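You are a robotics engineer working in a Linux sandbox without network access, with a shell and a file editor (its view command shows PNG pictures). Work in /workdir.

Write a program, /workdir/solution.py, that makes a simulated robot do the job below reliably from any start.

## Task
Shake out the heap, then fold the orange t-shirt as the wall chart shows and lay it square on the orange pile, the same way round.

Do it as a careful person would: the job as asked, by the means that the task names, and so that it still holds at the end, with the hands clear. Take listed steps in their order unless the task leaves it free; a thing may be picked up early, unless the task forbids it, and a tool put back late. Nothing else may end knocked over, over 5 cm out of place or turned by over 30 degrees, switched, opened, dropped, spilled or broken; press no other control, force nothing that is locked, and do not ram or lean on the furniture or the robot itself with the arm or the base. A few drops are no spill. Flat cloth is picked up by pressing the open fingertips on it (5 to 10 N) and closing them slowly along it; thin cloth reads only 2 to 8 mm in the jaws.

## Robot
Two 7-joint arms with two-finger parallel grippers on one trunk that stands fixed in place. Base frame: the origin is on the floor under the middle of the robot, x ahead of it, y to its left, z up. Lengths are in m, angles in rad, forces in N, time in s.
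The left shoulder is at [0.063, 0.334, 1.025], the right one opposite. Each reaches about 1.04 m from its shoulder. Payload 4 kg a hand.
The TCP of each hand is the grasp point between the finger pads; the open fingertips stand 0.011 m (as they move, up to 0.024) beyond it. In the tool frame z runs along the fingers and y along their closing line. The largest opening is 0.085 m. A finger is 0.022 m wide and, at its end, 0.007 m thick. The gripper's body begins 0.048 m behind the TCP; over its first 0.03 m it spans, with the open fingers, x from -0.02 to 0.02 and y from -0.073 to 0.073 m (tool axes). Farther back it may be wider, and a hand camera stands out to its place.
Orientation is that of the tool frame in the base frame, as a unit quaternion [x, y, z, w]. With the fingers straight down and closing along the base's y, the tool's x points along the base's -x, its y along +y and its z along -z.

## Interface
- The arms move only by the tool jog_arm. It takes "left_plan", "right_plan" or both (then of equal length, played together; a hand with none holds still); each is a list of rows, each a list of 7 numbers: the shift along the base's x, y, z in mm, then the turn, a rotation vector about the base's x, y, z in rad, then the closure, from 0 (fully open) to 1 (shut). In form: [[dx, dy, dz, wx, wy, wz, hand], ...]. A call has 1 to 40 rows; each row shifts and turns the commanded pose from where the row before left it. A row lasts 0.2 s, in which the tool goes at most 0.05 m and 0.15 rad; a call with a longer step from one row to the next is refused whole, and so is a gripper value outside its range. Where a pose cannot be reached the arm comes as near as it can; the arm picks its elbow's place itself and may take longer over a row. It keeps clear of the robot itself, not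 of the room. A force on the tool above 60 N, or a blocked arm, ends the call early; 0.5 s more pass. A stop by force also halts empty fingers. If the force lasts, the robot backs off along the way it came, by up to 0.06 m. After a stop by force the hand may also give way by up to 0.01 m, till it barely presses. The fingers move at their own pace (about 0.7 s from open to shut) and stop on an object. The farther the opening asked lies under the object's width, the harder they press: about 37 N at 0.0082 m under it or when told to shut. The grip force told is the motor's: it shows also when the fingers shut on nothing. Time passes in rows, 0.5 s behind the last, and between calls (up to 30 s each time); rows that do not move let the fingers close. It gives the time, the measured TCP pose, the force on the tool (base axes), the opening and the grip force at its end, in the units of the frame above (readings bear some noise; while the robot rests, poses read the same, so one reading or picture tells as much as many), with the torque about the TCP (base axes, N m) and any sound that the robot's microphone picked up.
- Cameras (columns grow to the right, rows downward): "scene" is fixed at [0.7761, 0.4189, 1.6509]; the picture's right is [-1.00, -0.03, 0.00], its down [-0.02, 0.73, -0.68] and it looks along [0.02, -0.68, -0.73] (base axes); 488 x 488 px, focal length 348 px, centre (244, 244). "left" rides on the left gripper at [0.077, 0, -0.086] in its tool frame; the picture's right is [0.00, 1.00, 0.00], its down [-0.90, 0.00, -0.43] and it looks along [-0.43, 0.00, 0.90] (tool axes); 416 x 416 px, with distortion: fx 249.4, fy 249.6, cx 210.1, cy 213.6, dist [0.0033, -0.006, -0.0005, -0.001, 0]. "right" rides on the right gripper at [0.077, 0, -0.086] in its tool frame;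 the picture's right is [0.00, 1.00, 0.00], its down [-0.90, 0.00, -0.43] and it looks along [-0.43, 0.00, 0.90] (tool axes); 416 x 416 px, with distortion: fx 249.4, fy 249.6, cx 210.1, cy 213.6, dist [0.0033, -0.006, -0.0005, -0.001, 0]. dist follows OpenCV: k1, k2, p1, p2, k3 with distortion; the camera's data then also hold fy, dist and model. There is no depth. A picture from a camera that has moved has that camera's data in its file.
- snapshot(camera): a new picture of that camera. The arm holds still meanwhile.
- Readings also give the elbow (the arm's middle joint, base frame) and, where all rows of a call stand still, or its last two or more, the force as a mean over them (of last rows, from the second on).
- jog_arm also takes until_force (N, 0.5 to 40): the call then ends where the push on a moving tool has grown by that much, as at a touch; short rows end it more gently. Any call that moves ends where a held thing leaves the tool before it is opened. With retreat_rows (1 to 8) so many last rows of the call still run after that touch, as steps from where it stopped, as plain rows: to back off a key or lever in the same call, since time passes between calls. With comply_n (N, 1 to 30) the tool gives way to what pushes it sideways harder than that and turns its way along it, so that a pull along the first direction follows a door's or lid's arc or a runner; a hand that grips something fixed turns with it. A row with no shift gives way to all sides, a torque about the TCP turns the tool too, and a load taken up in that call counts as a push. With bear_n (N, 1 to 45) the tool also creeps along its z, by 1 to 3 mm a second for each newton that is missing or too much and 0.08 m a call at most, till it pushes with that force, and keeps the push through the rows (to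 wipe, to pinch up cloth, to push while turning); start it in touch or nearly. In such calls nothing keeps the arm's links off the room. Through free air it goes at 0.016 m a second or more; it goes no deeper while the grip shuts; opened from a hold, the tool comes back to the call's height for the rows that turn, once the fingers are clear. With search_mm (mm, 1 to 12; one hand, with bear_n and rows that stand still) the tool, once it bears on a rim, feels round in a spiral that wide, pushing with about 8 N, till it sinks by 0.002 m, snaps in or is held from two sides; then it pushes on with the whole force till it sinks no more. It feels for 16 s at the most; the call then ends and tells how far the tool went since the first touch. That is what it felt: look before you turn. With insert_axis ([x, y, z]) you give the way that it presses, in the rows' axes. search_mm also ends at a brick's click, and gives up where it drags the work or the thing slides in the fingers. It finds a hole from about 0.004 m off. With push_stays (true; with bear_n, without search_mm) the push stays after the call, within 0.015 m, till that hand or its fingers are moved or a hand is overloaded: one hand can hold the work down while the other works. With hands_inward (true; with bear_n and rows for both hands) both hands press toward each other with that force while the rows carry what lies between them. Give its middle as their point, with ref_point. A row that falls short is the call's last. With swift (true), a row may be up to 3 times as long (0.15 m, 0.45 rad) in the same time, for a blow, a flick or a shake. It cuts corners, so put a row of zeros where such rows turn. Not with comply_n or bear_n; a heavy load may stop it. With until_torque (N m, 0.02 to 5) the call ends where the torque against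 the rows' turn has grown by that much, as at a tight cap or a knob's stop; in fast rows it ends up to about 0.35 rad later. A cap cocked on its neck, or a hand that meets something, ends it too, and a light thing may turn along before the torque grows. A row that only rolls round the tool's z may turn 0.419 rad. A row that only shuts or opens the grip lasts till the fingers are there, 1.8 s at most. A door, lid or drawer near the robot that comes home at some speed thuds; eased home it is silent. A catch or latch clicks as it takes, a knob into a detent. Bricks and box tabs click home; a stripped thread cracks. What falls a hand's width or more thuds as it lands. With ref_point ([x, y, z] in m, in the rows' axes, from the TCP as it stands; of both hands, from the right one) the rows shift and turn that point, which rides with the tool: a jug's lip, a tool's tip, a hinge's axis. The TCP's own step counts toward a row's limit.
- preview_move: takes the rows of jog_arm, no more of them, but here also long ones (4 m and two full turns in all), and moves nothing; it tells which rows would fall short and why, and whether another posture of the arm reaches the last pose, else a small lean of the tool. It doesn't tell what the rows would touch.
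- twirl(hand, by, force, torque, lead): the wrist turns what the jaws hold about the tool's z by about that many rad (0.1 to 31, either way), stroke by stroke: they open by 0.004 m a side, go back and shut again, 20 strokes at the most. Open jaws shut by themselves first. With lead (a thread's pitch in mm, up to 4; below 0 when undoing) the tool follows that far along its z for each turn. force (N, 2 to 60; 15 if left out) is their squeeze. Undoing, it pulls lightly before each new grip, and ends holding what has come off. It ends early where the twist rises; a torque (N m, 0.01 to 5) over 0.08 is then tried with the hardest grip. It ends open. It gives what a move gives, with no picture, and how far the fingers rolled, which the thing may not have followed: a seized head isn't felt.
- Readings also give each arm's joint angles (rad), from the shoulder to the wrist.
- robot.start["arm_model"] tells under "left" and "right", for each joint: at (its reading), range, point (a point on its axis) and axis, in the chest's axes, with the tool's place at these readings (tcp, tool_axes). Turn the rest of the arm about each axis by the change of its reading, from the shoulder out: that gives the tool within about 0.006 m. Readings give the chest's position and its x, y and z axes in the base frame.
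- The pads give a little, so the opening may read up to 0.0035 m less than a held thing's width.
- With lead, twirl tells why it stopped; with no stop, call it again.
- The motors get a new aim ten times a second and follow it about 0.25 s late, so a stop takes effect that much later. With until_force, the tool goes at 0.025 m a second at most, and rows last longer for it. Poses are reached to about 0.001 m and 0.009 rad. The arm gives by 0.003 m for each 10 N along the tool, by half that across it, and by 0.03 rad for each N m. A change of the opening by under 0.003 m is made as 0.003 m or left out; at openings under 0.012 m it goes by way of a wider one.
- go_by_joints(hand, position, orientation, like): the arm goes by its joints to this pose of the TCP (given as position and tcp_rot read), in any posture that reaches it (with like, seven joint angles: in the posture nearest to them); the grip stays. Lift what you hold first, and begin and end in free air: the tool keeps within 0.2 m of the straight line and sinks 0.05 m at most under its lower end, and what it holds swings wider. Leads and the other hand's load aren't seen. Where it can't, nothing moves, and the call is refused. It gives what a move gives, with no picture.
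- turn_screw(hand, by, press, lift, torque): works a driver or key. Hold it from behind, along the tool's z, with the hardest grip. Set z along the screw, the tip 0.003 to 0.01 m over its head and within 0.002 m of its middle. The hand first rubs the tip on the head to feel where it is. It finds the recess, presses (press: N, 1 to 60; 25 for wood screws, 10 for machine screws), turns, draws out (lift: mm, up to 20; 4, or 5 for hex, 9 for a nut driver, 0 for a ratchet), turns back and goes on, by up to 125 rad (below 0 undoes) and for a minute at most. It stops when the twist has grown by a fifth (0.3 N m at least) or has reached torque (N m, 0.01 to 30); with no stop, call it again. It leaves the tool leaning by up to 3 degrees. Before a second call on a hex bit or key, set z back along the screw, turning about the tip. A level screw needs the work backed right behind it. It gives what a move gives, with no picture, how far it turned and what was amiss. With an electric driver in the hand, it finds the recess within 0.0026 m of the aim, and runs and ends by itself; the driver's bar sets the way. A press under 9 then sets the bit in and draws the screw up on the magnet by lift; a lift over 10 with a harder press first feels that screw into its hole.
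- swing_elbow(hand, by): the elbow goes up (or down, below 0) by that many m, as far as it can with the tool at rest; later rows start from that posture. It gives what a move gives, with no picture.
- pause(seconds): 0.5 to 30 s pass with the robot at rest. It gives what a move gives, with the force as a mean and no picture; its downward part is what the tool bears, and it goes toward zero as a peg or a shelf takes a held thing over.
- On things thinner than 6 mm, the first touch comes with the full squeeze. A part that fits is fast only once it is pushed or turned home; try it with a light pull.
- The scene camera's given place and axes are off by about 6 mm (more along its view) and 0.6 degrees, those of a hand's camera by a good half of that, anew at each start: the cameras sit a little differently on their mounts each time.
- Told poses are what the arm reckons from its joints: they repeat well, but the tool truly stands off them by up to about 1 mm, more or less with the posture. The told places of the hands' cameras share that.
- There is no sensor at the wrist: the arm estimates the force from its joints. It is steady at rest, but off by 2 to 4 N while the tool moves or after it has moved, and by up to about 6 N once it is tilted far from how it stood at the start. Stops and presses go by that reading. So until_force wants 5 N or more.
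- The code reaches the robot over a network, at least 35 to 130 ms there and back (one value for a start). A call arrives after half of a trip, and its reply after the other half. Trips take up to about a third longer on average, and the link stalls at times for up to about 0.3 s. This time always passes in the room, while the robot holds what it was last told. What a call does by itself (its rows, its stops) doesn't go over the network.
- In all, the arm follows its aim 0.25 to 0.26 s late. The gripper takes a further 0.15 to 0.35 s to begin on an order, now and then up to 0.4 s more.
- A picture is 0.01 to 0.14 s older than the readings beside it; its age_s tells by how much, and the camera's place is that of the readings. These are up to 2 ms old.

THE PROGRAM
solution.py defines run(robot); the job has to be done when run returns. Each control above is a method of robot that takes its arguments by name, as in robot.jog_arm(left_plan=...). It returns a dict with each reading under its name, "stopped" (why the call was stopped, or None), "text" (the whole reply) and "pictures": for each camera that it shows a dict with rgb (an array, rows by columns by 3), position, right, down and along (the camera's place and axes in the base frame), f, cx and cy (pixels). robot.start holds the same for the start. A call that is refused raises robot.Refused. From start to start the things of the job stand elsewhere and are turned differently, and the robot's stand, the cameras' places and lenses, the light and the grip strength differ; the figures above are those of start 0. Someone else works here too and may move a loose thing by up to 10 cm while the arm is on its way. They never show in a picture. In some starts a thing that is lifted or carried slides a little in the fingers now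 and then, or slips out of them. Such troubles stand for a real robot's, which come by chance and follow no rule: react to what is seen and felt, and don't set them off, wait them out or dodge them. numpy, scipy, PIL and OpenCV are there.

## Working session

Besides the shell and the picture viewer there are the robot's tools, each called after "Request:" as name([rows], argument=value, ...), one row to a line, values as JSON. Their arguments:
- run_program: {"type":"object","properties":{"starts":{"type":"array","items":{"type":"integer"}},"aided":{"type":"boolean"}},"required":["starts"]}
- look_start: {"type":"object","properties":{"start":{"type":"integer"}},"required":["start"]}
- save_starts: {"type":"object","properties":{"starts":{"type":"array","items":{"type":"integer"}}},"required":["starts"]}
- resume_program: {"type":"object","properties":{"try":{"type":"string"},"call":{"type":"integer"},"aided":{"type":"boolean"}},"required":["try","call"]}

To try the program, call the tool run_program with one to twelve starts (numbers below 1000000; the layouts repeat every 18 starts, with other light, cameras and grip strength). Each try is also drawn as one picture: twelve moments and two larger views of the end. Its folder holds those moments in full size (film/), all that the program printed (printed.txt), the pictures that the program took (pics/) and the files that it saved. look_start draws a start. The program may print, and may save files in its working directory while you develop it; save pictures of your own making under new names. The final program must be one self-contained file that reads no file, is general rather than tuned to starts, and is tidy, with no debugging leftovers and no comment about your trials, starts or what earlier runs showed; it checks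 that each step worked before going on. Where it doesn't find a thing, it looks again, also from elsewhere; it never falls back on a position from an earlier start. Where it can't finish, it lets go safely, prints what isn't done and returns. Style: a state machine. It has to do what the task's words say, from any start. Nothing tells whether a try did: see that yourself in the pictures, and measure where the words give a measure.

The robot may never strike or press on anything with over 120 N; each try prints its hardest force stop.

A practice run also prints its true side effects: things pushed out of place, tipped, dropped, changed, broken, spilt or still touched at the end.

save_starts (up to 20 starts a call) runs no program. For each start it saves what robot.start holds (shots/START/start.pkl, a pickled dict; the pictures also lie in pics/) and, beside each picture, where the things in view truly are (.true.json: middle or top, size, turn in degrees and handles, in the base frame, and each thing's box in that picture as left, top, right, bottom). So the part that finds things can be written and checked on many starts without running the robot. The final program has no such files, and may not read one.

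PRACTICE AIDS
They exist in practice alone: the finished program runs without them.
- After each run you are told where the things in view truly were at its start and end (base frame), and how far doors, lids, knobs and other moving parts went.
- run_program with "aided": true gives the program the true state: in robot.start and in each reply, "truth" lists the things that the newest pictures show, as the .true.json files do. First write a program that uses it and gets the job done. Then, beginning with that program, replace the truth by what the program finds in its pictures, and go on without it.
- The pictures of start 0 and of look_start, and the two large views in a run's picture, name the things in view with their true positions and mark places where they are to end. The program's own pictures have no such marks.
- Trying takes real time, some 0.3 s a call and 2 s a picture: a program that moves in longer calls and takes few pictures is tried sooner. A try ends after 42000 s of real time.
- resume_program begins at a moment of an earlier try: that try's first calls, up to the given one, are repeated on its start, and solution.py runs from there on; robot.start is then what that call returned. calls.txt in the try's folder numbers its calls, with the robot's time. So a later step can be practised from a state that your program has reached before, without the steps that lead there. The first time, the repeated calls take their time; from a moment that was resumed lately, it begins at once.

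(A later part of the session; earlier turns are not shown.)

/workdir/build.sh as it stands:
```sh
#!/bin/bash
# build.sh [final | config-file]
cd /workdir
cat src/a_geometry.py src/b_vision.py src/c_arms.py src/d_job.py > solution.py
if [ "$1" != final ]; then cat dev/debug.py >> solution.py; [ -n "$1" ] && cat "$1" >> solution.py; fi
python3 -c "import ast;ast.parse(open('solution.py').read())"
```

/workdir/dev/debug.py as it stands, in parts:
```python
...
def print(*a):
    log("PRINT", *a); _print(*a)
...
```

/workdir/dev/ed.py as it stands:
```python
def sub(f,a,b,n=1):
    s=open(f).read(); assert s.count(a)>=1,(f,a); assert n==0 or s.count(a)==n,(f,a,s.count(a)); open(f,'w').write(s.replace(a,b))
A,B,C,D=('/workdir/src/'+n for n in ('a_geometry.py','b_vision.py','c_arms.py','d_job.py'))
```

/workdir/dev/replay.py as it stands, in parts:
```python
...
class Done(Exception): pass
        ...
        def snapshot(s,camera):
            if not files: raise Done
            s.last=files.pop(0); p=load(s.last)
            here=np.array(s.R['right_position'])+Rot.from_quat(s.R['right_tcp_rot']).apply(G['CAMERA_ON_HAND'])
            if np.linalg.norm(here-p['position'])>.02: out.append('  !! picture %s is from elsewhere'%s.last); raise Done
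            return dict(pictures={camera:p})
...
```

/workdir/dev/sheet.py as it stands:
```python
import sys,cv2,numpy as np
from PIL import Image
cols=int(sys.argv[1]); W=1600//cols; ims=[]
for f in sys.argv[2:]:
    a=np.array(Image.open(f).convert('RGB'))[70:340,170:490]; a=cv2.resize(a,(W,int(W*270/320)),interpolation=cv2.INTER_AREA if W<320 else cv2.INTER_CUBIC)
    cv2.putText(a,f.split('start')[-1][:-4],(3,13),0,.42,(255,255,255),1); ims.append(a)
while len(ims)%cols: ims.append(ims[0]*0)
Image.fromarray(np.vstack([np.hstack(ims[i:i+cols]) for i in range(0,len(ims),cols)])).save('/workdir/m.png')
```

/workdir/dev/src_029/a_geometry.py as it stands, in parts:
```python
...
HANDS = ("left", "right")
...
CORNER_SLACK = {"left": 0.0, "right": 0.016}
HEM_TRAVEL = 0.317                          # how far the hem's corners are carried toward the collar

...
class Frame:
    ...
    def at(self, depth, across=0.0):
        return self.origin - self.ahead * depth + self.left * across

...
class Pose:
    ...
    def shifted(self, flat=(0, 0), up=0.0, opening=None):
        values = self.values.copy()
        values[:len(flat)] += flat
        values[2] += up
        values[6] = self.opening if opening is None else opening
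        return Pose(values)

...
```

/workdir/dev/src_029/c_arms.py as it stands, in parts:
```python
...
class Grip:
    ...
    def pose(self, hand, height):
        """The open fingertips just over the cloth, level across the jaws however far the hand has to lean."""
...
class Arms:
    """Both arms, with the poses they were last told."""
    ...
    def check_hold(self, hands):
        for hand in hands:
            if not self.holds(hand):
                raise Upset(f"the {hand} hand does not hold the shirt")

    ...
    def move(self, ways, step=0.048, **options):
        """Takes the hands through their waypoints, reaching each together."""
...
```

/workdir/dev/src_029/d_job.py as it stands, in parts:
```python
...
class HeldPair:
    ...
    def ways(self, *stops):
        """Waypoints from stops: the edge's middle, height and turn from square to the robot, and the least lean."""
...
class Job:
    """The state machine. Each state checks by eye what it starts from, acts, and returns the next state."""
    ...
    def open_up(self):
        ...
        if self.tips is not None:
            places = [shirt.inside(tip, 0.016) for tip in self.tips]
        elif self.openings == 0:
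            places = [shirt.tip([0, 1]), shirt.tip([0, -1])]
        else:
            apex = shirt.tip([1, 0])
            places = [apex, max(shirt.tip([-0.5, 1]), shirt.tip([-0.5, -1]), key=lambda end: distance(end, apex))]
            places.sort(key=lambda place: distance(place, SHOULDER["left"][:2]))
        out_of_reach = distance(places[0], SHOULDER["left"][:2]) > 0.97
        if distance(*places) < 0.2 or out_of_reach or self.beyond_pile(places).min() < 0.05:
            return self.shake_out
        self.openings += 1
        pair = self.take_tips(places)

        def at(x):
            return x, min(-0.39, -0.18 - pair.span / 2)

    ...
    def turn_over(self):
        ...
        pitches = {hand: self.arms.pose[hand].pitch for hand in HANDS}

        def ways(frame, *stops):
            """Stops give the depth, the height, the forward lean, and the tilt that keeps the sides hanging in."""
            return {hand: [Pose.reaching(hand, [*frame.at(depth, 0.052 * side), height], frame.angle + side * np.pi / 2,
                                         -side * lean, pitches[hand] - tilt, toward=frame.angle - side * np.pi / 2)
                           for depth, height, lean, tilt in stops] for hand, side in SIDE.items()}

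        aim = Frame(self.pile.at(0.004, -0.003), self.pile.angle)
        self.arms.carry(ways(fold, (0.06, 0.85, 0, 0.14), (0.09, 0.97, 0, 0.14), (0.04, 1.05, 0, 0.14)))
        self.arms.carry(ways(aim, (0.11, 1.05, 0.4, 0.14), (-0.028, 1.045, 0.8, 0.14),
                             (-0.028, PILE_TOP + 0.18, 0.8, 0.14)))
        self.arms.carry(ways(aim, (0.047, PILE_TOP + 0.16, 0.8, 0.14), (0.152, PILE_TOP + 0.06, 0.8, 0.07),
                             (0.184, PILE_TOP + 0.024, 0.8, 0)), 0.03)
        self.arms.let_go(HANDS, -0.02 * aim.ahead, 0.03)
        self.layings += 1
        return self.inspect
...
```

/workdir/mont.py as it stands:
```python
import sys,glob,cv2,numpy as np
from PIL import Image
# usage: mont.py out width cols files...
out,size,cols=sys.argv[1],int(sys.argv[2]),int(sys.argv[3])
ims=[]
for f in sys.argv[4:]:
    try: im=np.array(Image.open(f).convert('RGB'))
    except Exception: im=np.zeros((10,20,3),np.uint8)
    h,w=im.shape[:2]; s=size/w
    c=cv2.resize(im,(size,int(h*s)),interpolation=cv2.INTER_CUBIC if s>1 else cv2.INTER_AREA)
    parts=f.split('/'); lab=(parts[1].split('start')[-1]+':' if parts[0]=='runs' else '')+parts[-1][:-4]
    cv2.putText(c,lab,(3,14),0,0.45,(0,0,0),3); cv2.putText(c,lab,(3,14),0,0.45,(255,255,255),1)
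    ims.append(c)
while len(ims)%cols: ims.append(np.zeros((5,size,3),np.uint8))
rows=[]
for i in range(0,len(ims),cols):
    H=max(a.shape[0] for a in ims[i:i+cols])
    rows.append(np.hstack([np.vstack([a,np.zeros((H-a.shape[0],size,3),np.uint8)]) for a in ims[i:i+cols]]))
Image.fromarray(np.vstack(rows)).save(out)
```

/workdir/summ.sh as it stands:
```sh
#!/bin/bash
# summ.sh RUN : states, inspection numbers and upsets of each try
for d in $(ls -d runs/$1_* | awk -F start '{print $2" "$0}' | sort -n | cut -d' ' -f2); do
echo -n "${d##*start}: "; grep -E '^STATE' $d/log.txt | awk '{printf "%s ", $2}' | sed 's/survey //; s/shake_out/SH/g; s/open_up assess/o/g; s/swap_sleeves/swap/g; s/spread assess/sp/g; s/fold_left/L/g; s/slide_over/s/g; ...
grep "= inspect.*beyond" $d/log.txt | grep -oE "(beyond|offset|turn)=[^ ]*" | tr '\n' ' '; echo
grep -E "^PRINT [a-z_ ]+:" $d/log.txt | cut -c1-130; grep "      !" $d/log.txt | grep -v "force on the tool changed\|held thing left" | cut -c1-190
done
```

View /workdir/m.png

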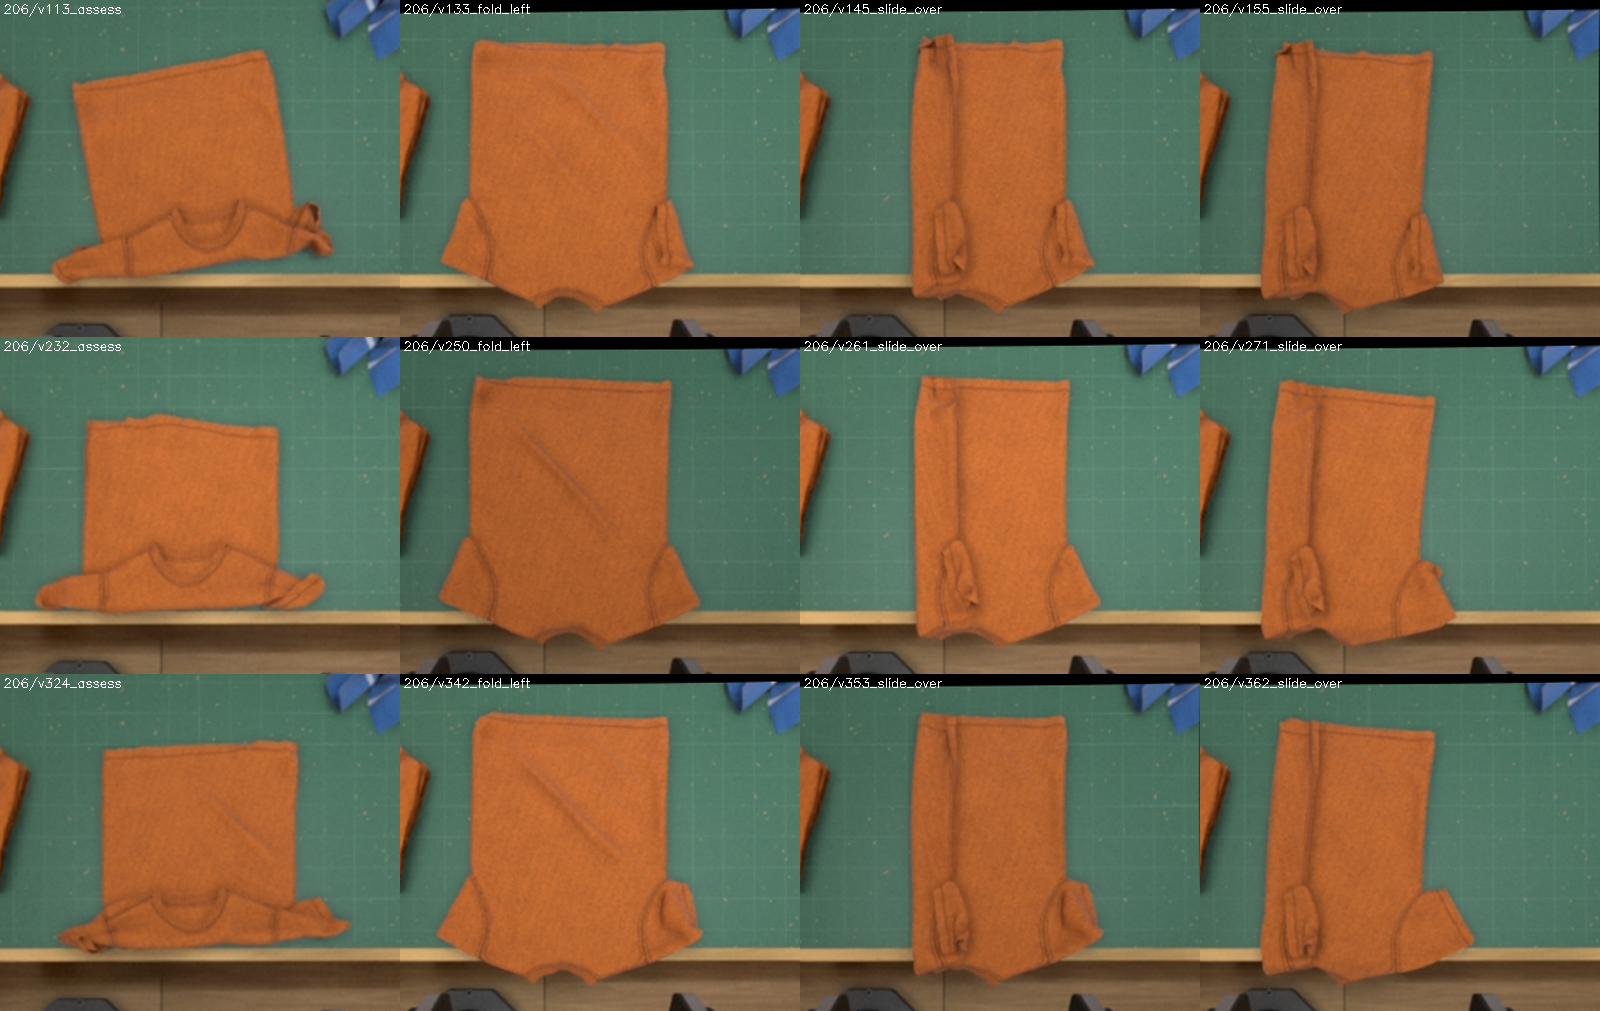

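```bash
cd /workdir; python3 - <<'EOF'
exec(open('/workdir/dev/ed.py').read())
sub(A,"HEM_TRAVEL = 0.317 ","HEM_TRAVEL = 0.310 ")
sub(D,"self.pile.at(0.004, -0.003)","self.pile.at(0.002, -0.003)")
EOF
cat dev/mkvar.py
cat > dev/cfg.py <<'EOF'
FAULTS = [("shake_out", 1, ["right"], 1), ("swap_sleeves", 1, ["left"], 1), ("spread", 1, ["right"], 1), ("spread", 2, ["left"], 0.34),
          ("fold_left", 1, ["left"], 0.5), ("fold_right", 1, ["right"], 0.5), ("fold_hem", 1, ["left"], 0.5), ("turn_over", 1, ["left"], 1),
          ("turn_over", 2, ["right"], 1), ("turn_over", 3, list(HANDS), 0.34), ("turn_over", 3, ["left"], 0.67), ("open_up", 3, list(HANDS), 1)]
FAULT, _cnt, _fired = [None], {}, [None]
def STOP(name, job, spy, real):
    return real > 3600 and _fired[0] and name in ("open_up", "swap_sleeves")
_carry = Arms.carry
def carry(self, ways, step=0.048, **o):
    s = _state[0]; _cnt[s] = _cnt.get(s, 0) + 1
    if FAULT[0][:2] == (s, _cnt[s]):
        hands, share = FAULT[0][2:]; k = int(len(next(iter(ways.values()))) * share); _fired[0] = True
        self.move({h: w[:k] for h, w in ways.items()}, step)
        log("FAULT", FAULT[0])
        self.move({h: [self.pose[h].shifted(opening=0.035)] * 5 for h in hands})
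        self.move({h: [self.pose[h].shifted(opening=0.0)] * 4 for h in hands})
        self.robot.snapshot(camera="scene")
        return self.check_hold(ways)
    return _carry(self, ways, step, **o)
Arms.carry = carry
_lower = Job.lower_to_mat
def lower_to_mat(self, hands):
    _lower(self, hands); self.robot.snapshot(camera="scene")
Job.lower_to_mat = lower_to_mat
AFTER = lambda job: None
def VARIANT(i):
    FAULT[0] = FAULTS[i]
EOF
```

```text
import pickle,sys
# mkvar.py starts... -> python text that finds the start's number from the scene camera's place
T={}
for s in sys.argv[1:]:
    st=pickle.load(open('/workdir/shots/%s/start.pkl'%s,'rb')); T[int(s)]=[round(float(v),4) for v in list(st['pictures']['scene']['position'])+list(st['left_position'])]
print("_STARTS=%r"%T)
print('''_run = run
def run(robot):
    me = list(robot.start["pictures"]["scene"]["position"]) + list(robot.start["left_position"])
    n = min(_STARTS, key=lambda s: distance(_STARTS[s], me))
    VARIANT(list(_STARTS).index(n)); log("START", n, list(_STARTS).index(n))
    _run(robot)''')
```

Request:
save_starts(starts=[127,128,129,139,143,145,147,157,161,163,165,175])

```text
shots/127: start.pkl, pics/000_scene.true.json, pics/000_right.true.json, pics/000_left.true.json
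shots/128: start.pkl, pics/000_scene.true.json, pics/000_right.true.json, pics/000_left.true.json
shots/129: start.pkl, pics/000_scene.true.json, pics/000_right.true.json, pics/000_left.true.json
shots/139: start.pkl, pics/000_scene.true.json, pics/000_right.true.json, pics/000_left.true.json
shots/143: start.pkl, pics/000_scene.true.json, pics/000_right.true.json, pics/000_left.true.json
shots/145: start.pkl, pics/000_scene.true.json, pics/000_right.true.json, pics/000_left.true.json
shots/147: start.pkl, pics/000_scene.true.json, pics/000_right.true.json, pics/000_left.true.json
shots/157: start.pkl, pics/000_scene.true.json, pics/000_right.true.json, pics/000_left.true.json
shots/161: start.pkl, pics/000_scene.true.json, pics/000_right.true.json, pics/000_left.true.json
shots/163: start.pkl, pics/000_scene.true.json, pics/000_right.true.json, pics/000_left.true.json
shots/165: start.pkl, pics/000_scene.true.json, pics/000_right.true.json, pics/000_left.true.json
shots/175: start.pkl, pics/000_scene.true.json, pics/000_right.true.json, pics/000_left.true.json
```

```bash
cd /workdir; python3 dev/mkvar.py 127 128 129 139 143 145 147 157 161 163 165 175 >> dev/cfg.py; ./build.sh dev/cfg.py; python3 dev/replay.py 029 201 -s | cut -c1-150
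```

```text
201: SH o sp L s s R H T I
  inspect [148] -> None face=F(0.743 -0.040 -1.1deg) beyond=0.006 offset=[-0.004,-0.0] turn=-0.039
  PRINT The shirt lies folded on the pile.
```

Request:
run_program(starts=[127,128,129,139,143,145,147,157,161,163,165,175], aided=true)

```text
start 127: the program ran to its end; ended at 499 s after 190 calls; force stops 0; side effects: none; picture: runs/031_start127/film.png
truly, at the start (base frame, m): orange t-shirt middle [0.521, -0.337, 0.775], its own corners (two of the hem, then the upper outer ends) [[0.528, -0.293, 0.741], [0.548, -0.343, 0.742], [0.531, -0.452, 0.741], [0.463, -0.297, 0.741]], the middle of its top edge [0.521, -0.366, 0.796], 18% lying open; folded orange t-shirt middle [0.701, 0.025, 0.771], turned -87.0 degrees; folded orange t-shirt middle [0.712, 0.031, 0.75], turned -89.0 degrees
truly, at the end (base frame, m): orange t-shirt middle [0.513, -0.404, 0.753], its own corners (two of the hem, then the upper outer ends) [[0.476, -0.472, 0.767], [0.576, -0.424, 0.741], [0.686, -0.271, 0.751], [0.607, -0.401, 0.76]], the middle of its top edge [0.441, -0.235, 0.747], 40% lying open; folded orange t-shirt middle [0.701, 0.025, 0.771], turned -87.0 degrees; folded orange t-shirt middle [0.712, 0.031, 0.75], turned -89.0 degrees
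shake_out: the right hand does not hold the shirt
open_up: the left hand does not hold the shirt
dev stop before open_up

start 128: the program ran to its end; ended at 601 s after 213 calls; force stops 0; side effects: none; picture: runs/031_start128/film.png
truly, at the start (base frame, m): orange t-shirt middle [0.524, -0.341, 0.772], its own corners (two of the hem, then the upper outer ends) [[0.445, -0.345, 0.741], [0.517, -0.336, 0.741], [0.573, -0.439, 0.741], [0.469, -0.264, 0.741]], the middle of its top edge [0.608, -0.363, 0.745], 21% lying open; folded orange t-shirt middle [0.581, -0.001, 0.771], turned -86.0 degrees; folded orange t-shirt middle [0.593, 0.005, 0.75], turned -89.0 degrees
truly, at the end (base frame, m): orange t-shirt middle [0.572, -0.002, 0.795], its own corners (two of the hem, then the upper outer ends) [[0.682, 0.067, 0.79], [0.688, -0.052, 0.788], [0.598, -0.014, 0.794], [0.615, 0.011, 0.8]], the middle of its top edge [0.678, 0.0, 0.786], 27% lying open; folded orange t-shirt middle [0.581, -0.001, 0.771], turned -86.0 degrees; folded orange t-shirt middle [0.593, 0.005, 0.75], turned -89.0 degrees
swap_sleeves: the left hand does not hold the shirt
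The shirt lies folded on the pile.

start 129: the program ran to its end; ended at 527 s after 200 calls; force stops 0; side effects: none; picture: runs/031_start129/film.png
truly, at the start (base frame, m): orange t-shirt middle [0.521, -0.337, 0.775], its own corners (two of the hem, then the upper outer ends) [[0.528, -0.293, 0.741], [0.548, -0.343, 0.742], [0.531, -0.453, 0.741], [0.463, -0.297, 0.741]], the middle of its top edge [0.52, -0.367, 0.796], 18% lying open; folded orange t-shirt middle [0.607, -0.037, 0.771], turned -89.0 degrees; folded orange t-shirt middle [0.617, -0.033, 0.75], turned -92.0 degrees; pumpkin lid middle [0.686, -0.865, 0.777], turned -90.0 degrees
truly, at the end (base frame, m): orange t-shirt middle [0.562, -0.47, 0.757], its own corners (two of the hem, then the upper outer ends) [[0.557, -0.666, 0.761], [0.558, -0.547, 0.761], [0.487, -0.334, 0.741], [0.636, -0.408, 0.741]], the middle of its top edge [0.611, -0.315, 0.749], 32% lying open; pumpkin lid middle [0.686, -0.865, 0.777], turned -90.0 degrees; hopper parts board middle [0.776, -0.865, 0.75], turned -90.0 degrees; hopper tube middle [0.828, -0.865, 0.81], turned -90.0 degrees; towel middle [0.889, -0.714, 0.761], its own corners [[0.884, -0.67, 0.741], [0.812, -0.628, 0.775], [0.766, -0.707, 0.741], [0.956, -0.819, 0.741]], 27% lying open; folded orange t-shirt middle [0.607, -0.037, 0.771], turned -89.0 degrees; folded orange t-shirt middle [0.617, -0.033, 0.75], turned -92.0 degrees
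spread: the right hand does not hold the shirt
dev stop before open_up

start 139: the program ran to its end; ended at 508 s after 184 calls; force stops 0; side effects: none; picture: runs/031_start139/film.png
truly, at the start (base frame, m): orange t-shirt middle [0.521, -0.337, 0.775], its own corners (two of the hem, then the upper outer ends) [[0.528, -0.293, 0.741], [0.548, -0.343, 0.742], [0.531, -0.452, 0.741], [0.463, -0.297, 0.741]], the middle of its top edge [0.521, -0.366, 0.796], 18% lying open; folded orange t-shirt middle [0.66, -0.031, 0.771], turned -115.0 degrees; folded orange t-shirt middle [0.669, -0.026, 0.75], turned -117.0 degrees
truly, at the end (base frame, m): orange t-shirt middle [0.594, -0.438, 0.754], its own corners (two of the hem, then the upper outer ends) [[0.524, -0.457, 0.764], [0.565, -0.652, 0.763], [0.657, -0.433, 0.741], [0.668, -0.236, 0.746]], the middle of its top edge [0.611, -0.353, 0.749], 37% lying open; pumpkin lid middle [0.687, -0.865, 0.777], turned -90.0 degrees; plywood bat middle [0.759, -0.865, 0.776], turned -90.0 degrees; hopper parts board middle [0.777, -0.865, 0.75], turned -90.0 degrees; hopper tube middle [0.829, -0.865, 0.81], turned -90.0 degrees; towel middle [0.889, -0.713, 0.761], its own corners [[0.885, -0.67, 0.741], [0.812, -0.628, 0.775], [0.767, -0.707, 0.741], [0.956, -0.819, 0.741]], 27% lying open
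spread: the left hand does not hold the shirt
dev stop before open_up

start 143: the program ran to its end; ended at 690 s after 236 calls; force stops 0; side effects: none; picture: runs/031_start143/film.png
truly, at the start (base frame, m): orange t-shirt middle [0.521, -0.337, 0.775], its own corners (two of the hem, then the upper outer ends) [[0.528, -0.293, 0.741], [0.548, -0.343, 0.742], [0.531, -0.452, 0.741], [0.463, -0.297, 0.741]], the middle of its top edge [0.521, -0.366, 0.796], 18% lying open; folded orange t-shirt middle [0.614, -0.041, 0.771], turned -102.0 degrees; folded orange t-shirt middle [0.623, -0.042, 0.75], turned -105.0 degrees
truly, at the end (base frame, m): orange t-shirt middle [0.606, -0.046, 0.796], its own corners (two of the hem, then the upper outer ends) [[0.726, -0.005, 0.797], [0.676, -0.109, 0.798], [0.65, -0.067, 0.79], [0.615, -0.059, 0.797]], the middle of its top edge [0.705, -0.074, 0.794], 26% lying open; folded orange t-shirt middle [0.614, -0.041, 0.771], turned -102.0 degrees
fold_left: the left hand does not hold the shirt
The shirt lies folded on the pile.

start 145: the program ran to its end; ended at 276 s after 107 calls; force stops 0; side effects: fair tee on the floor; picture: runs/031_start145/film.png
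truly, at the start (base frame, m): orange t-shirt middle [0.521, -0.337, 0.775], its own corners (two of the hem, then the upper outer ends) [[0.528, -0.293, 0.741], [0.548, -0.343, 0.742], [0.531, -0.453, 0.741], [0.463, -0.297, 0.741]], the middle of its top edge [0.52, -0.367, 0.796], 18% lying open; folded orange t-shirt middle [0.701, 0.025, 0.771], turned -87.0 degrees; folded orange t-shirt middle [0.712, 0.031, 0.75], turned -89.0 degrees
truly, at the end (base frame, m): orange t-shirt middle [0.387, -0.363, 0.019], its own corners (two of the hem, then the upper outer ends) [[0.273, -0.349, 0.008], [0.462, -0.456, 0.013], [0.339, -0.476, 0.031], [0.382, -0.232, 0.004]], the middle of its top edge [0.467, -0.409, 0.013], 27% lying open; folded orange t-shirt middle [0.701, 0.025, 0.771], turned -87.0 degrees; folded orange t-shirt middle [0.712, 0.031, 0.75], turned -89.0 degrees
fold_right: the right hand does not hold the shirt
Not done: the shirt is not in sight.

start 147: the program ran to its end; ended at 591 s after 205 calls; force stops 0; side effects: none; picture: runs/031_start147/film.png
truly, at the start (base frame, m): orange t-shirt middle [0.521, -0.337, 0.775], its own corners (two of the hem, then the upper outer ends) [[0.528, -0.293, 0.741], [0.548, -0.343, 0.742], [0.531, -0.453, 0.741], [0.463, -0.297, 0.741]], the middle of its top edge [0.52, -0.367, 0.796], 18% lying open; folded orange t-shirt middle [0.607, -0.037, 0.771], turned -89.0 degrees; folded orange t-shirt middle [0.617, -0.033, 0.75], turned -92.0 degrees
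truly, at the end (base frame, m): orange t-shirt middle [0.574, -0.364, 0.744], its own corners (two of the hem, then the upper outer ends) [[0.793, -0.501, 0.742], [0.79, -0.226, 0.751], [0.441, -0.219, 0.741], [0.45, -0.538, 0.749]], the middle of its top edge [0.381, -0.357, 0.718], 89% lying open; folded orange t-shirt middle [0.607, -0.037, 0.771], turned -89.0 degrees; folded orange t-shirt middle [0.617, -0.033, 0.75], turned -92.0 degrees
fold_hem: the left hand does not hold the shirt
dev stop before swap_sleeves

start 157: the program ran to its end; ended at 540 s after 188 calls; force stops 0; side effects: none; picture: runs/031_start157/film.png
truly, at the start (base frame, m): orange t-shirt middle [0.521, -0.337, 0.775], its own corners (two of the hem, then the upper outer ends) [[0.528, -0.293, 0.741], [0.548, -0.343, 0.742], [0.531, -0.452, 0.741], [0.463, -0.297, 0.741]], the middle of its top edge [0.521, -0.366, 0.796], 18% lying open; folded orange t-shirt middle [0.66, -0.031, 0.771], turned -115.0 degrees; folded orange t-shirt middle [0.669, -0.026, 0.75], turned -117.0 degrees
truly, at the end (base frame, m): orange t-shirt middle [0.512, -0.452, 0.749], its own corners (two of the hem, then the upper outer ends) [[0.639, -0.438, 0.747], [0.463, -0.279, 0.752], [0.601, -0.27, 0.744], [0.499, -0.623, 0.756]], the middle of its top edge [0.643, -0.518, 0.745], 52% lying open
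turn_over: the left hand does not hold the shirt
dev stop before open_up

start 161: the program ran to its end; ended at 634 s after 228 calls; force stops 0; side effects: none; picture: runs/031_start161/film.png
truly, at the start (base frame, m): orange t-shirt middle [0.521, -0.337, 0.775], its own corners (two of the hem, then the upper outer ends) [[0.528, -0.293, 0.741], [0.548, -0.343, 0.742], [0.531, -0.453, 0.741], [0.463, -0.297, 0.741]], the middle of its top edge [0.52, -0.367, 0.796], 18% lying open; folded orange t-shirt middle [0.614, -0.041, 0.771], turned -102.0 degrees; folded orange t-shirt middle [0.623, -0.042, 0.75], turned -105.0 degrees
truly, at the end (base frame, m): orange t-shirt middle [0.603, -0.489, 0.761], its own corners (two of the hem, then the upper outer ends) [[0.619, -0.513, 0.745], [0.574, -0.641, 0.759], [0.551, -0.406, 0.75], [0.597, -0.305, 0.748]], the middle of its top edge [0.637, -0.43, 0.741], 29% lying open; hopper parts board middle [0.776, -0.865, 0.75], turned -90.0 degrees; towel middle [0.889, -0.714, 0.761], its own corners [[0.884, -0.67, 0.741], [0.812, -0.628, 0.775], [0.766, -0.707, 0.741], [0.956, -0.819, 0.741]], 27% lying open; folded orange t-shirt middle [0.614, -0.041, 0.771], turned -102.0 degrees
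turn_over: the right hand does not hold the shirt
dev stop before open_up

start 163: the program ran to its end; ended at 358 s after 131 calls; force stops 0; side effects: none; picture: runs/031_start163/film.png
truly, at the start (base frame, m): orange t-shirt middle [0.521, -0.337, 0.775], its own corners (two of the hem, then the upper outer ends) [[0.528, -0.293, 0.741], [0.548, -0.343, 0.742], [0.531, -0.452, 0.741], [0.463, -0.297, 0.741]], the middle of its top edge [0.521, -0.366, 0.796], 18% lying open; folded orange t-shirt middle [0.701, 0.025, 0.771], turned -87.0 degrees; folded orange t-shirt middle [0.712, 0.031, 0.75], turned -89.0 degrees
truly, at the end (base frame, m): orange t-shirt middle [0.774, 0.029, 0.806], its own corners (two of the hem, then the upper outer ends) [[0.819, 0.092, 0.754], [0.823, -0.053, 0.749], [0.769, 0.005, 0.793], [0.804, 0.094, 0.799]], the middle of its top edge [0.841, 0.026, 0.745], 18% lying open; folded orange t-shirt middle [0.701, 0.025, 0.771], turned -87.0 degrees; folded orange t-shirt middle [0.712, 0.031, 0.75], turned -89.0 degrees
turn_over: the left hand does not hold the shirt
Not done: the shirt is not in sight.

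start 165: the program ran to its end; ended at 504 s after 179 calls; force stops 0; side effects: none; picture: runs/031_start165/film.png
truly, at the start (base frame, m): orange t-shirt middle [0.521, -0.337, 0.775], its own corners (two of the hem, then the upper outer ends) [[0.528, -0.293, 0.741], [0.548, -0.343, 0.742], [0.531, -0.452, 0.741], [0.463, -0.297, 0.741]], the middle of its top edge [0.521, -0.366, 0.796], 18% lying open; folded orange t-shirt middle [0.607, -0.037, 0.771], turned -89.0 degrees; pumpkin lid middle [0.687, -0.865, 0.777], turned -90.0 degrees; folded orange t-shirt middle [0.617, -0.033, 0.75], turned -92.0 degrees
truly, at the end (base frame, m): orange t-shirt middle [0.517, -0.427, 0.745], its own corners (two of the hem, then the upper outer ends) [[0.453, -0.668, 0.763], [0.609, -0.438, 0.755], [0.433, -0.176, 0.748], [0.701, -0.558, 0.743]], the middle of its top edge [0.63, -0.311, 0.742], 63% lying open; folded orange t-shirt middle [0.607, -0.036, 0.771], turned -89.0 degrees; folded orange t-shirt middle [0.617, -0.033, 0.75], turned -92.0 degrees
dev stop before open_up

start 175: the program ran to its end; ended at 533 s after 193 calls; force stops 0; side effects: none; picture: runs/031_start175/film.png
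truly, at the start (base frame, m): orange t-shirt middle [0.521, -0.337, 0.775], its own corners (two of the hem, then the upper outer ends) [[0.528, -0.293, 0.741], [0.548, -0.343, 0.742], [0.531, -0.453, 0.741], [0.463, -0.297, 0.741]], the middle of its top edge [0.52, -0.367, 0.796], 18% lying open; folded orange t-shirt middle [0.66, -0.031, 0.771], turned -115.0 degrees; folded orange t-shirt middle [0.669, -0.026, 0.75], turned -117.0 degrees
truly, at the end (base frame, m): orange t-shirt middle [0.541, -0.474, 0.752], its own corners (two of the hem, then the upper outer ends) [[0.64, -0.454, 0.742], [0.477, -0.246, 0.751], [0.645, -0.388, 0.741], [0.615, -0.668, 0.745]], the middle of its top edge [0.615, -0.575, 0.742], 42% lying open; hopper parts board middle [0.776, -0.865, 0.75], turned -90.0 degrees; hopper tube middle [0.828, -0.865, 0.81], turned -90.0 degrees; towel middle [0.889, -0.714, 0.761], its own corners [[0.884, -0.67, 0.741], [0.812, -0.628, 0.775], [0.766, -0.707, 0.741], [0.956, -0.819, 0.741]], 27% lying open
open_up: the left hand does not hold the shirt
dev stop before open_up
```

```bash
cd /workdir; ./summ.sh 031 | grep -v PRINT | cut -c1-200; sed -n '/FAULT/,$p' runs/031_start145/log.txt | cut -c1-210 | head -24; python3 mont.py m.png 400 4 $(ls runs/031_start145/pics/*scene.png | tail -2) $(ls runs/031_start145/film/* | tail -3 | head -2) $(ls runs/031_start163/pics/*scene.png | tail -1) $(ls runs/031_start163/pics/*right.png | tail -5 | sed -n '1p;2p;5p')
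```

```text
127: SH recover take_off SH o o SH o o open_up recover take_off SH o o 
128: SH o sp swap recover take_off SH o o o sp L s s R H T I beyond=0.001 offset=[0.006,-0.001] turn=0.017 
129: SH o spread recover take_off SH o o o SH o o o SH 
139: SH o spread recover take_off SH o o SH o o o SH 
143: SH o sp L recover take_off SH o o sp swap o sp L s s R H T I beyond=0.007 offset=[0.001,-0.008] turn=-0.042 
145: SH o sp L s s R recover take_off SH 
147: SH o sp L s s R H recover take_off SH o o o o sp 
157: SH o sp L s s R H T recover take_off SH o o o 
161: SH o o o o sp swap o sp L s s R H T recover take_off SH 
163: SH o sp L s s R H T recover take_off SH 
165: SH o sp L s s R H T I take_off o SH o beyond=0.013 offset=[-0.027,-0.009] turn=0.053 
175: SH open_up recover take_off SH o swap o sp L s s R SH o o SH 
FAULT ('fold_right', 1, ['right'], 0.5)
  #85 [1536/235] carry<fold_side | r [0.73, -0.373, 0.804] F[1, -2, -1] w35.3 q[0.4, 0.9, 0.6, 1.5, -0.2, 0.3, 0.1]
  #86 [1554/237] carry<fold_side | r [0.73, -0.373, 0.804] F[1, -2, -1] w0.0 q[0.4, 0.9, 0.6, 1.5, -0.2, 0.3, 0.1]
  #87 snap scene {'own_corners':[[0.767,-0.261,0.755],[0.753,-0.378,0.757],[0.448,-0.405,0.835],[0.426,-0.283,0.759]],'neck':[0.392,-0.286,0.709],'lies_open':0.55,'top_z':0.846}
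   = fold_right -> None depth=0.325 reach=0.231 place=[0.452,-0.506] pile=F(0.812 0.031 3deg)
PRINT fold_right: the right hand does not hold the shirt
STATE recover at #87 [1555/237]
  #88 [1602/241] lower_to_mat<lower_to_mat | l [0.447, -0.387, 0.813] F[-2, 3, 1] w4.0 q[1.0, 1.0, -0.1, 1.2, 0.1, 0.2, 0.0] | r [0.728, -0.377, 0.816] F[0, -2, 0] w0.0 q[-0.2, 0.8, -0.1, 1.8, -0.4, -0.1, 0.6]
  #89 snap scene {'own_corners':[[0.478,-0.368,0.761],[0.397,-0.431,0.757],[0.452,-0.4,0.792],[0.37,-0.261,0.496]],'neck':[0.388,-0.458,0.606],'lies_open':0.17,'top_z':0.802}
  #90 [1628/245] let_go<attempt | l [0.435, -0.364, 0.924] F[-1, 2, 1] w40.0 q[1.0, 0.8, -0.1, 1.2, 0.1, 0.4, 0.0] | r [0.702, -0.375, 0.925] F[0, -3, 0] w40.0 q[-0.1, 0.6, 0.0, 1.8, -0.4, 0.1, 0.5]
   = recover -> take_off pile=F(0.812 0.031 3deg)
STATE take_off at #90 [1628/245]
  #91 [1630/248] travel<picture | l [0.45, 0.3, 1.0] F[1, 1, 2] w40.0 q[0.1, 0.1, 0.0, 2.0, 0.0, 0.8, -0.1]
  #92 [1632/252] travel<picture | r [0.394, -0.4, 1.179] F[1, -2, -1] w40.0 q[-0.3, -0.2, 0.0, 1.7, -0.1, 1.2, 0.3]
  #93 [1634/254] picture<see_shirt | r [0.394, -0.4, 1.179] F[0, -1, -1] w85.1 q[-0.3, -0.2, 0.0, 1.7, -0.1, 1.2, 0.3]
  #94 snap right {'own_corners':[[0.273,-0.349,0.008],[0.462,-0.456,0.013],[0.339,-0.476,0.031],[0.382,-0.232,0.004]],'neck':[0.467,-0.409,0.013],'lies_open':0.27,'top_z':0.083}
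  #95 [1636/258] travel<picture | r [0.492, -0.09, 1.079] F[-1, -2, 0] w85.1 q[0.5, 0.1, -0.0, 1.7, 0.1, 0.9, -0.2]
  #96 [1637/259] picture<top_of_pile | r [0.492, -0.091, 1.079] F[-1, -2, 0] w85.1 q[0.5, 0.1, -0.0, 1.7, 0.1, 0.9, -0.2]
  #97 snap right {'own_corners':[[0.273,-0.349,0.008],[0.462,-0.456,0.013],[0.339,-0.476,0.031],[0.382,-0.232,0.004]],'neck':[0.467,-0.409,0.013],'lies_open':0.27,'top_z':0.083}
   = take_off -> shake_out face=F(0.812 0.030 3deg) pile=F(0.812 0.031 3deg)
STATE shake_out at #97 [1637/259]
  #98 [1639/262] travel<picture | r [0.394, -0.4, 1.18] F[1, -1, 1] w85.1 q[-0.3, -0.2, 0.0, 1.7, -0.1, 1.2, 0.3]
  #99 [1639/263] picture<see_shirt | r [0.394, -0.4, 1.179] F[0, -1, 1] w85.1 q[-0.3, -0.2, 0.0, 1.7, -0.1, 1.2, 0.3]
  #100 snap right {'own_corners':[[0.273,-0.349,0.008],[0.462,-0.456,0.013],[0.339,-0.476,0.031],[0.382,-0.232,0.004]],'neck':[0.467,-0.409,0.013],'lies_open':0.27,'top_z':0.083}
```

View /workdir/m.png

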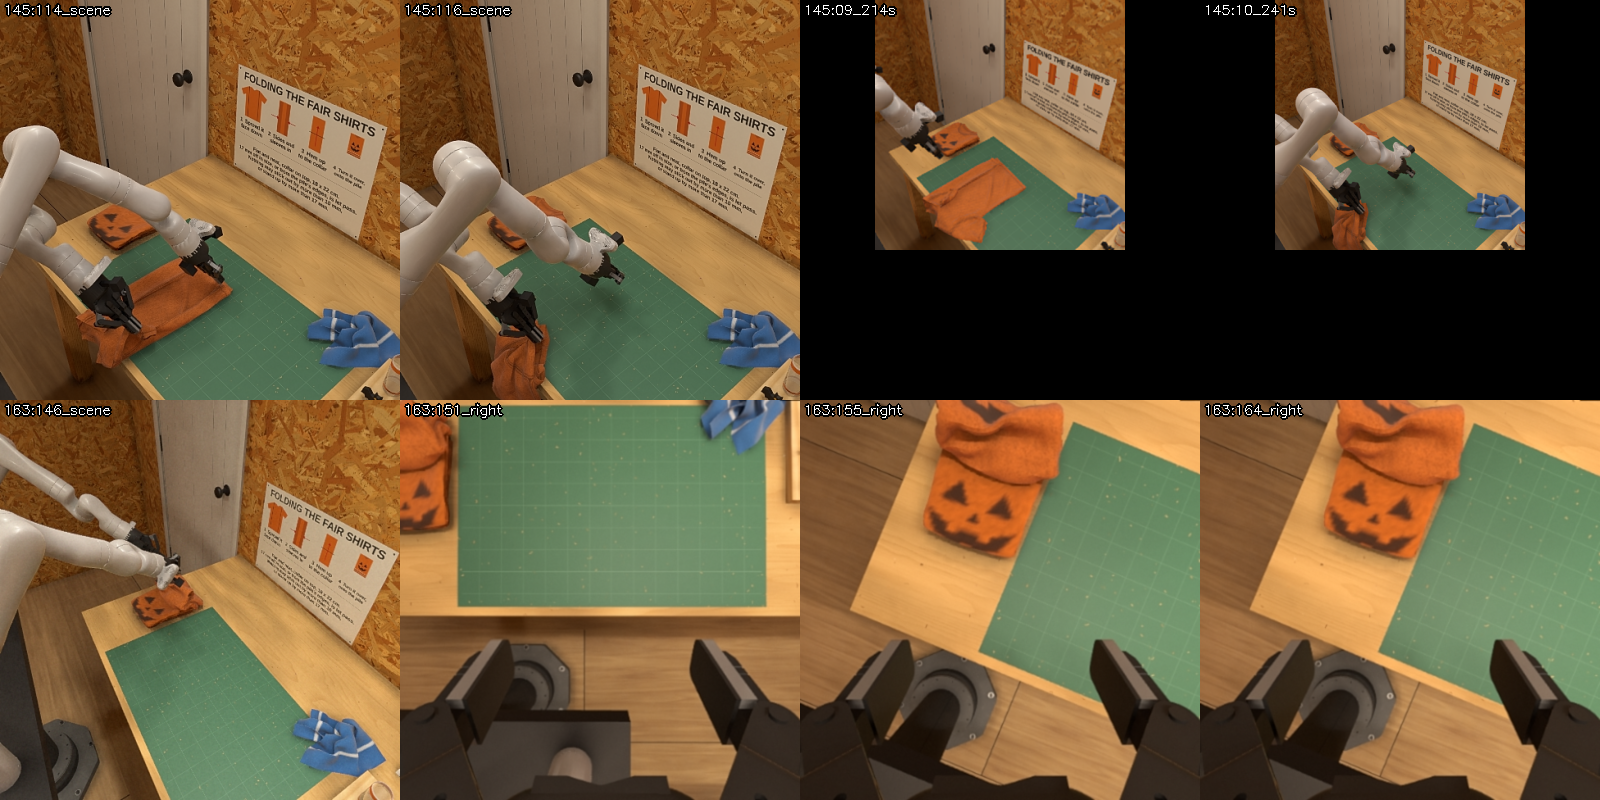

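```bash
cd /workdir; for s in 127 129 139; do grep -E "= (assess|open_up|shake_out) " runs/031_start$s/log.txt | sed 's/pile=.*//; s/in_place.*//; s/more=[^ ]*//; s/shirt=Cloth//; s/out_of_reach/oor/' | cut -c5-120 | tail -17; echo; done; python3 dev/sheet.py 6 $(for s in 127 129 139; do ls runs/031_start$s/v*_{assess,open_up}.png | sort | python3 -c "
import sys
L=[l.strip() for l in sys.stdin]; out=[f for i,f in enumerate(L) if not ('open_up' in f and i and 'assess' in L[i-1] and int(f.split('/v')[1][:3])-int(L[i-1].split('/v')[1][:3])<5)]
print(*out[-8:])"; done)
```

```text
 shake_out -> None (0.025 p0) place=[0.532,-0.44] 
 shake_out -> open_up (0.024 p2) place=[0.551,-0.215] 
 open_up -> assess (0.045 p0) oor=False turn=-0.236  pair=Pair(0.429 -0.24) 
 assess -> open_up (0.063 p0) hem=F(0.568 -0.262 46deg) width=0.269 quality=0.831 
 open_up -> assess (0.063 p0) oor=False turn=-0.555  apex=[0.622,-0.335] pair=Pair(0.315 -0.55) 
 assess -> shake_out (0.053 p0) 
 shake_out -> open_up (0.054 p0) place=[0.451,-0.556] 
 open_up -> assess (0.056 p0) oor=False turn=-0.054  pair=Pair(0.483 -0.05) 
 assess -> open_up (0.068 p0) hem=F(0.566 -0.309 47deg) width=0.264 quality=0.793 
 open_up -> assess (0.068 p0) oor=False turn=-0.608  apex=[0.63,-0.396] pair=Pair(0.318 -0.61) 
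 assess -> open_up (0.107 p38) hem=F(0.699 -0.512 -30deg) width=0.262 quality=0.621 
 open_up -> None (0.107 p38) oor=False turn=0.527  apex=[0.7,-0.428] pair=Pair(0.316 0.88) 
 shake_out -> open_up (0.024 p23) place=[0.671,-0.569] 
 open_up -> assess (0.040 p0) oor=False turn=0.156  pair=Pair(0.405 0.16) 
 assess -> open_up (0.078 p0) hem=F(0.643 -0.466 -10deg) width=0.308 quality=0.822 
 open_up -> assess (0.078 p0) oor=False turn=-0.814  apex=[0.628,-0.392] pair=Pair(0.292 -0.81) 
 assess -> open_up (0.058 p0) hem=F(0.612 -0.422 -25deg) width=0.320 quality=0.694 

 open_up -> assess (0.052 p0) oor=False turn=-0.154  pair=Pair(0.419 -0.15) 
 assess -> spread (0.118 p0) hem=F(0.745 -0.399 -1deg) width=0.312 quality=1.000 
 shake_out -> open_up (0.036 p0) place=[0.459,-0.223] 
 open_up -> assess (0.049 p0) oor=False turn=-0.111  pair=Pair(0.454 -0.11) 
 assess -> open_up (0.078 p0) hem=F(0.572 -0.248 50deg) width=0.291 quality=0.825 
 open_up -> assess (0.078 p0) oor=False turn=-0.658  apex=[0.662,-0.337] pair=Pair(0.355 -0.66) 
 assess -> open_up (0.077 p14) hem=F(0.660 -0.396 -10deg) width=0.336 quality=0.647 
 open_up -> assess (0.076 p14) oor=False turn=-0.662  apex=[0.677,-0.247] pair=Pair(0.442 -0.66) 
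 assess -> shake_out (0.048 p5) 
 shake_out -> open_up (0.048 p5) place=[0.452,-0.634] 
 open_up -> assess (0.049 p0) oor=False turn=0.044  pair=Pair(0.480 0.04) 
 assess -> open_up (0.079 p0) hem=F(0.583 -0.262 50deg) width=0.271 quality=0.803 
 open_up -> assess (0.079 p0) oor=False turn=-0.715  apex=[0.662,-0.348] pair=Pair(0.370 -0.72) 
 assess -> open_up (0.078 p9) hem=F(0.685 -0.311 5deg) width=0.215 quality=0.466 
 open_up -> assess (0.078 p10) oor=False turn=-0.577  apex=[0.677,-0.231] pair=Pair(0.454 -0.58) 
 assess -> shake_out (0.054 p8) 
 shake_out -> open_up (0.054 p8) place=[0.462,-0.21] 

 shake_out -> open_up (0.025 p0) place=[0.533,-0.44] 
 open_up -> assess (0.048 p0) oor=False turn=-0.089  pair=Pair(0.430 -0.09) 
 assess -> spread (0.103 p0) hem=F(0.731 -0.408 -3deg) width=0.312 quality=0.996 
 shake_out -> open_up (0.036 p0) place=[0.486,-0.415] 
 open_up -> assess (0.052 p0) oor=False turn=-0.353  pair=Pair(0.431 -0.35) 
 assess -> open_up (0.068 p0) hem=F(0.625 -0.442 -9deg) width=0.341 quality=0.687 
 open_up -> assess (0.068 p0) oor=False turn=-0.565  apex=[0.64,-0.303] pair=Pair(0.408 -0.56) 
 assess -> shake_out (0.050 p0) 
 shake_out -> open_up (0.050 p0) place=[0.475,-0.594] 
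 open_up -> assess (0.062 p0) oor=False turn=0.019  pair=Pair(0.460 0.02) 
 assess -> open_up (0.075 p0) hem=F(0.591 -0.251 40deg) width=0.274 quality=0.772 
 open_up -> assess (0.075 p0) oor=False turn=-0.676  apex=[0.658,-0.342] pair=Pair(0.395 -0.68) 
 assess -> open_up (0.072 p0) hem=F(0.618 -0.249 40deg) width=0.237 quality=0.548 
 open_up -> assess (0.072 p0) oor=False turn=-0.727  apex=[0.676,-0.309] pair=Pair(0.422 -0.73) 
 assess -> shake_out (0.048 p0) 
 shake_out -> open_up (0.048 p0) place=[0.462,-0.206] 
```

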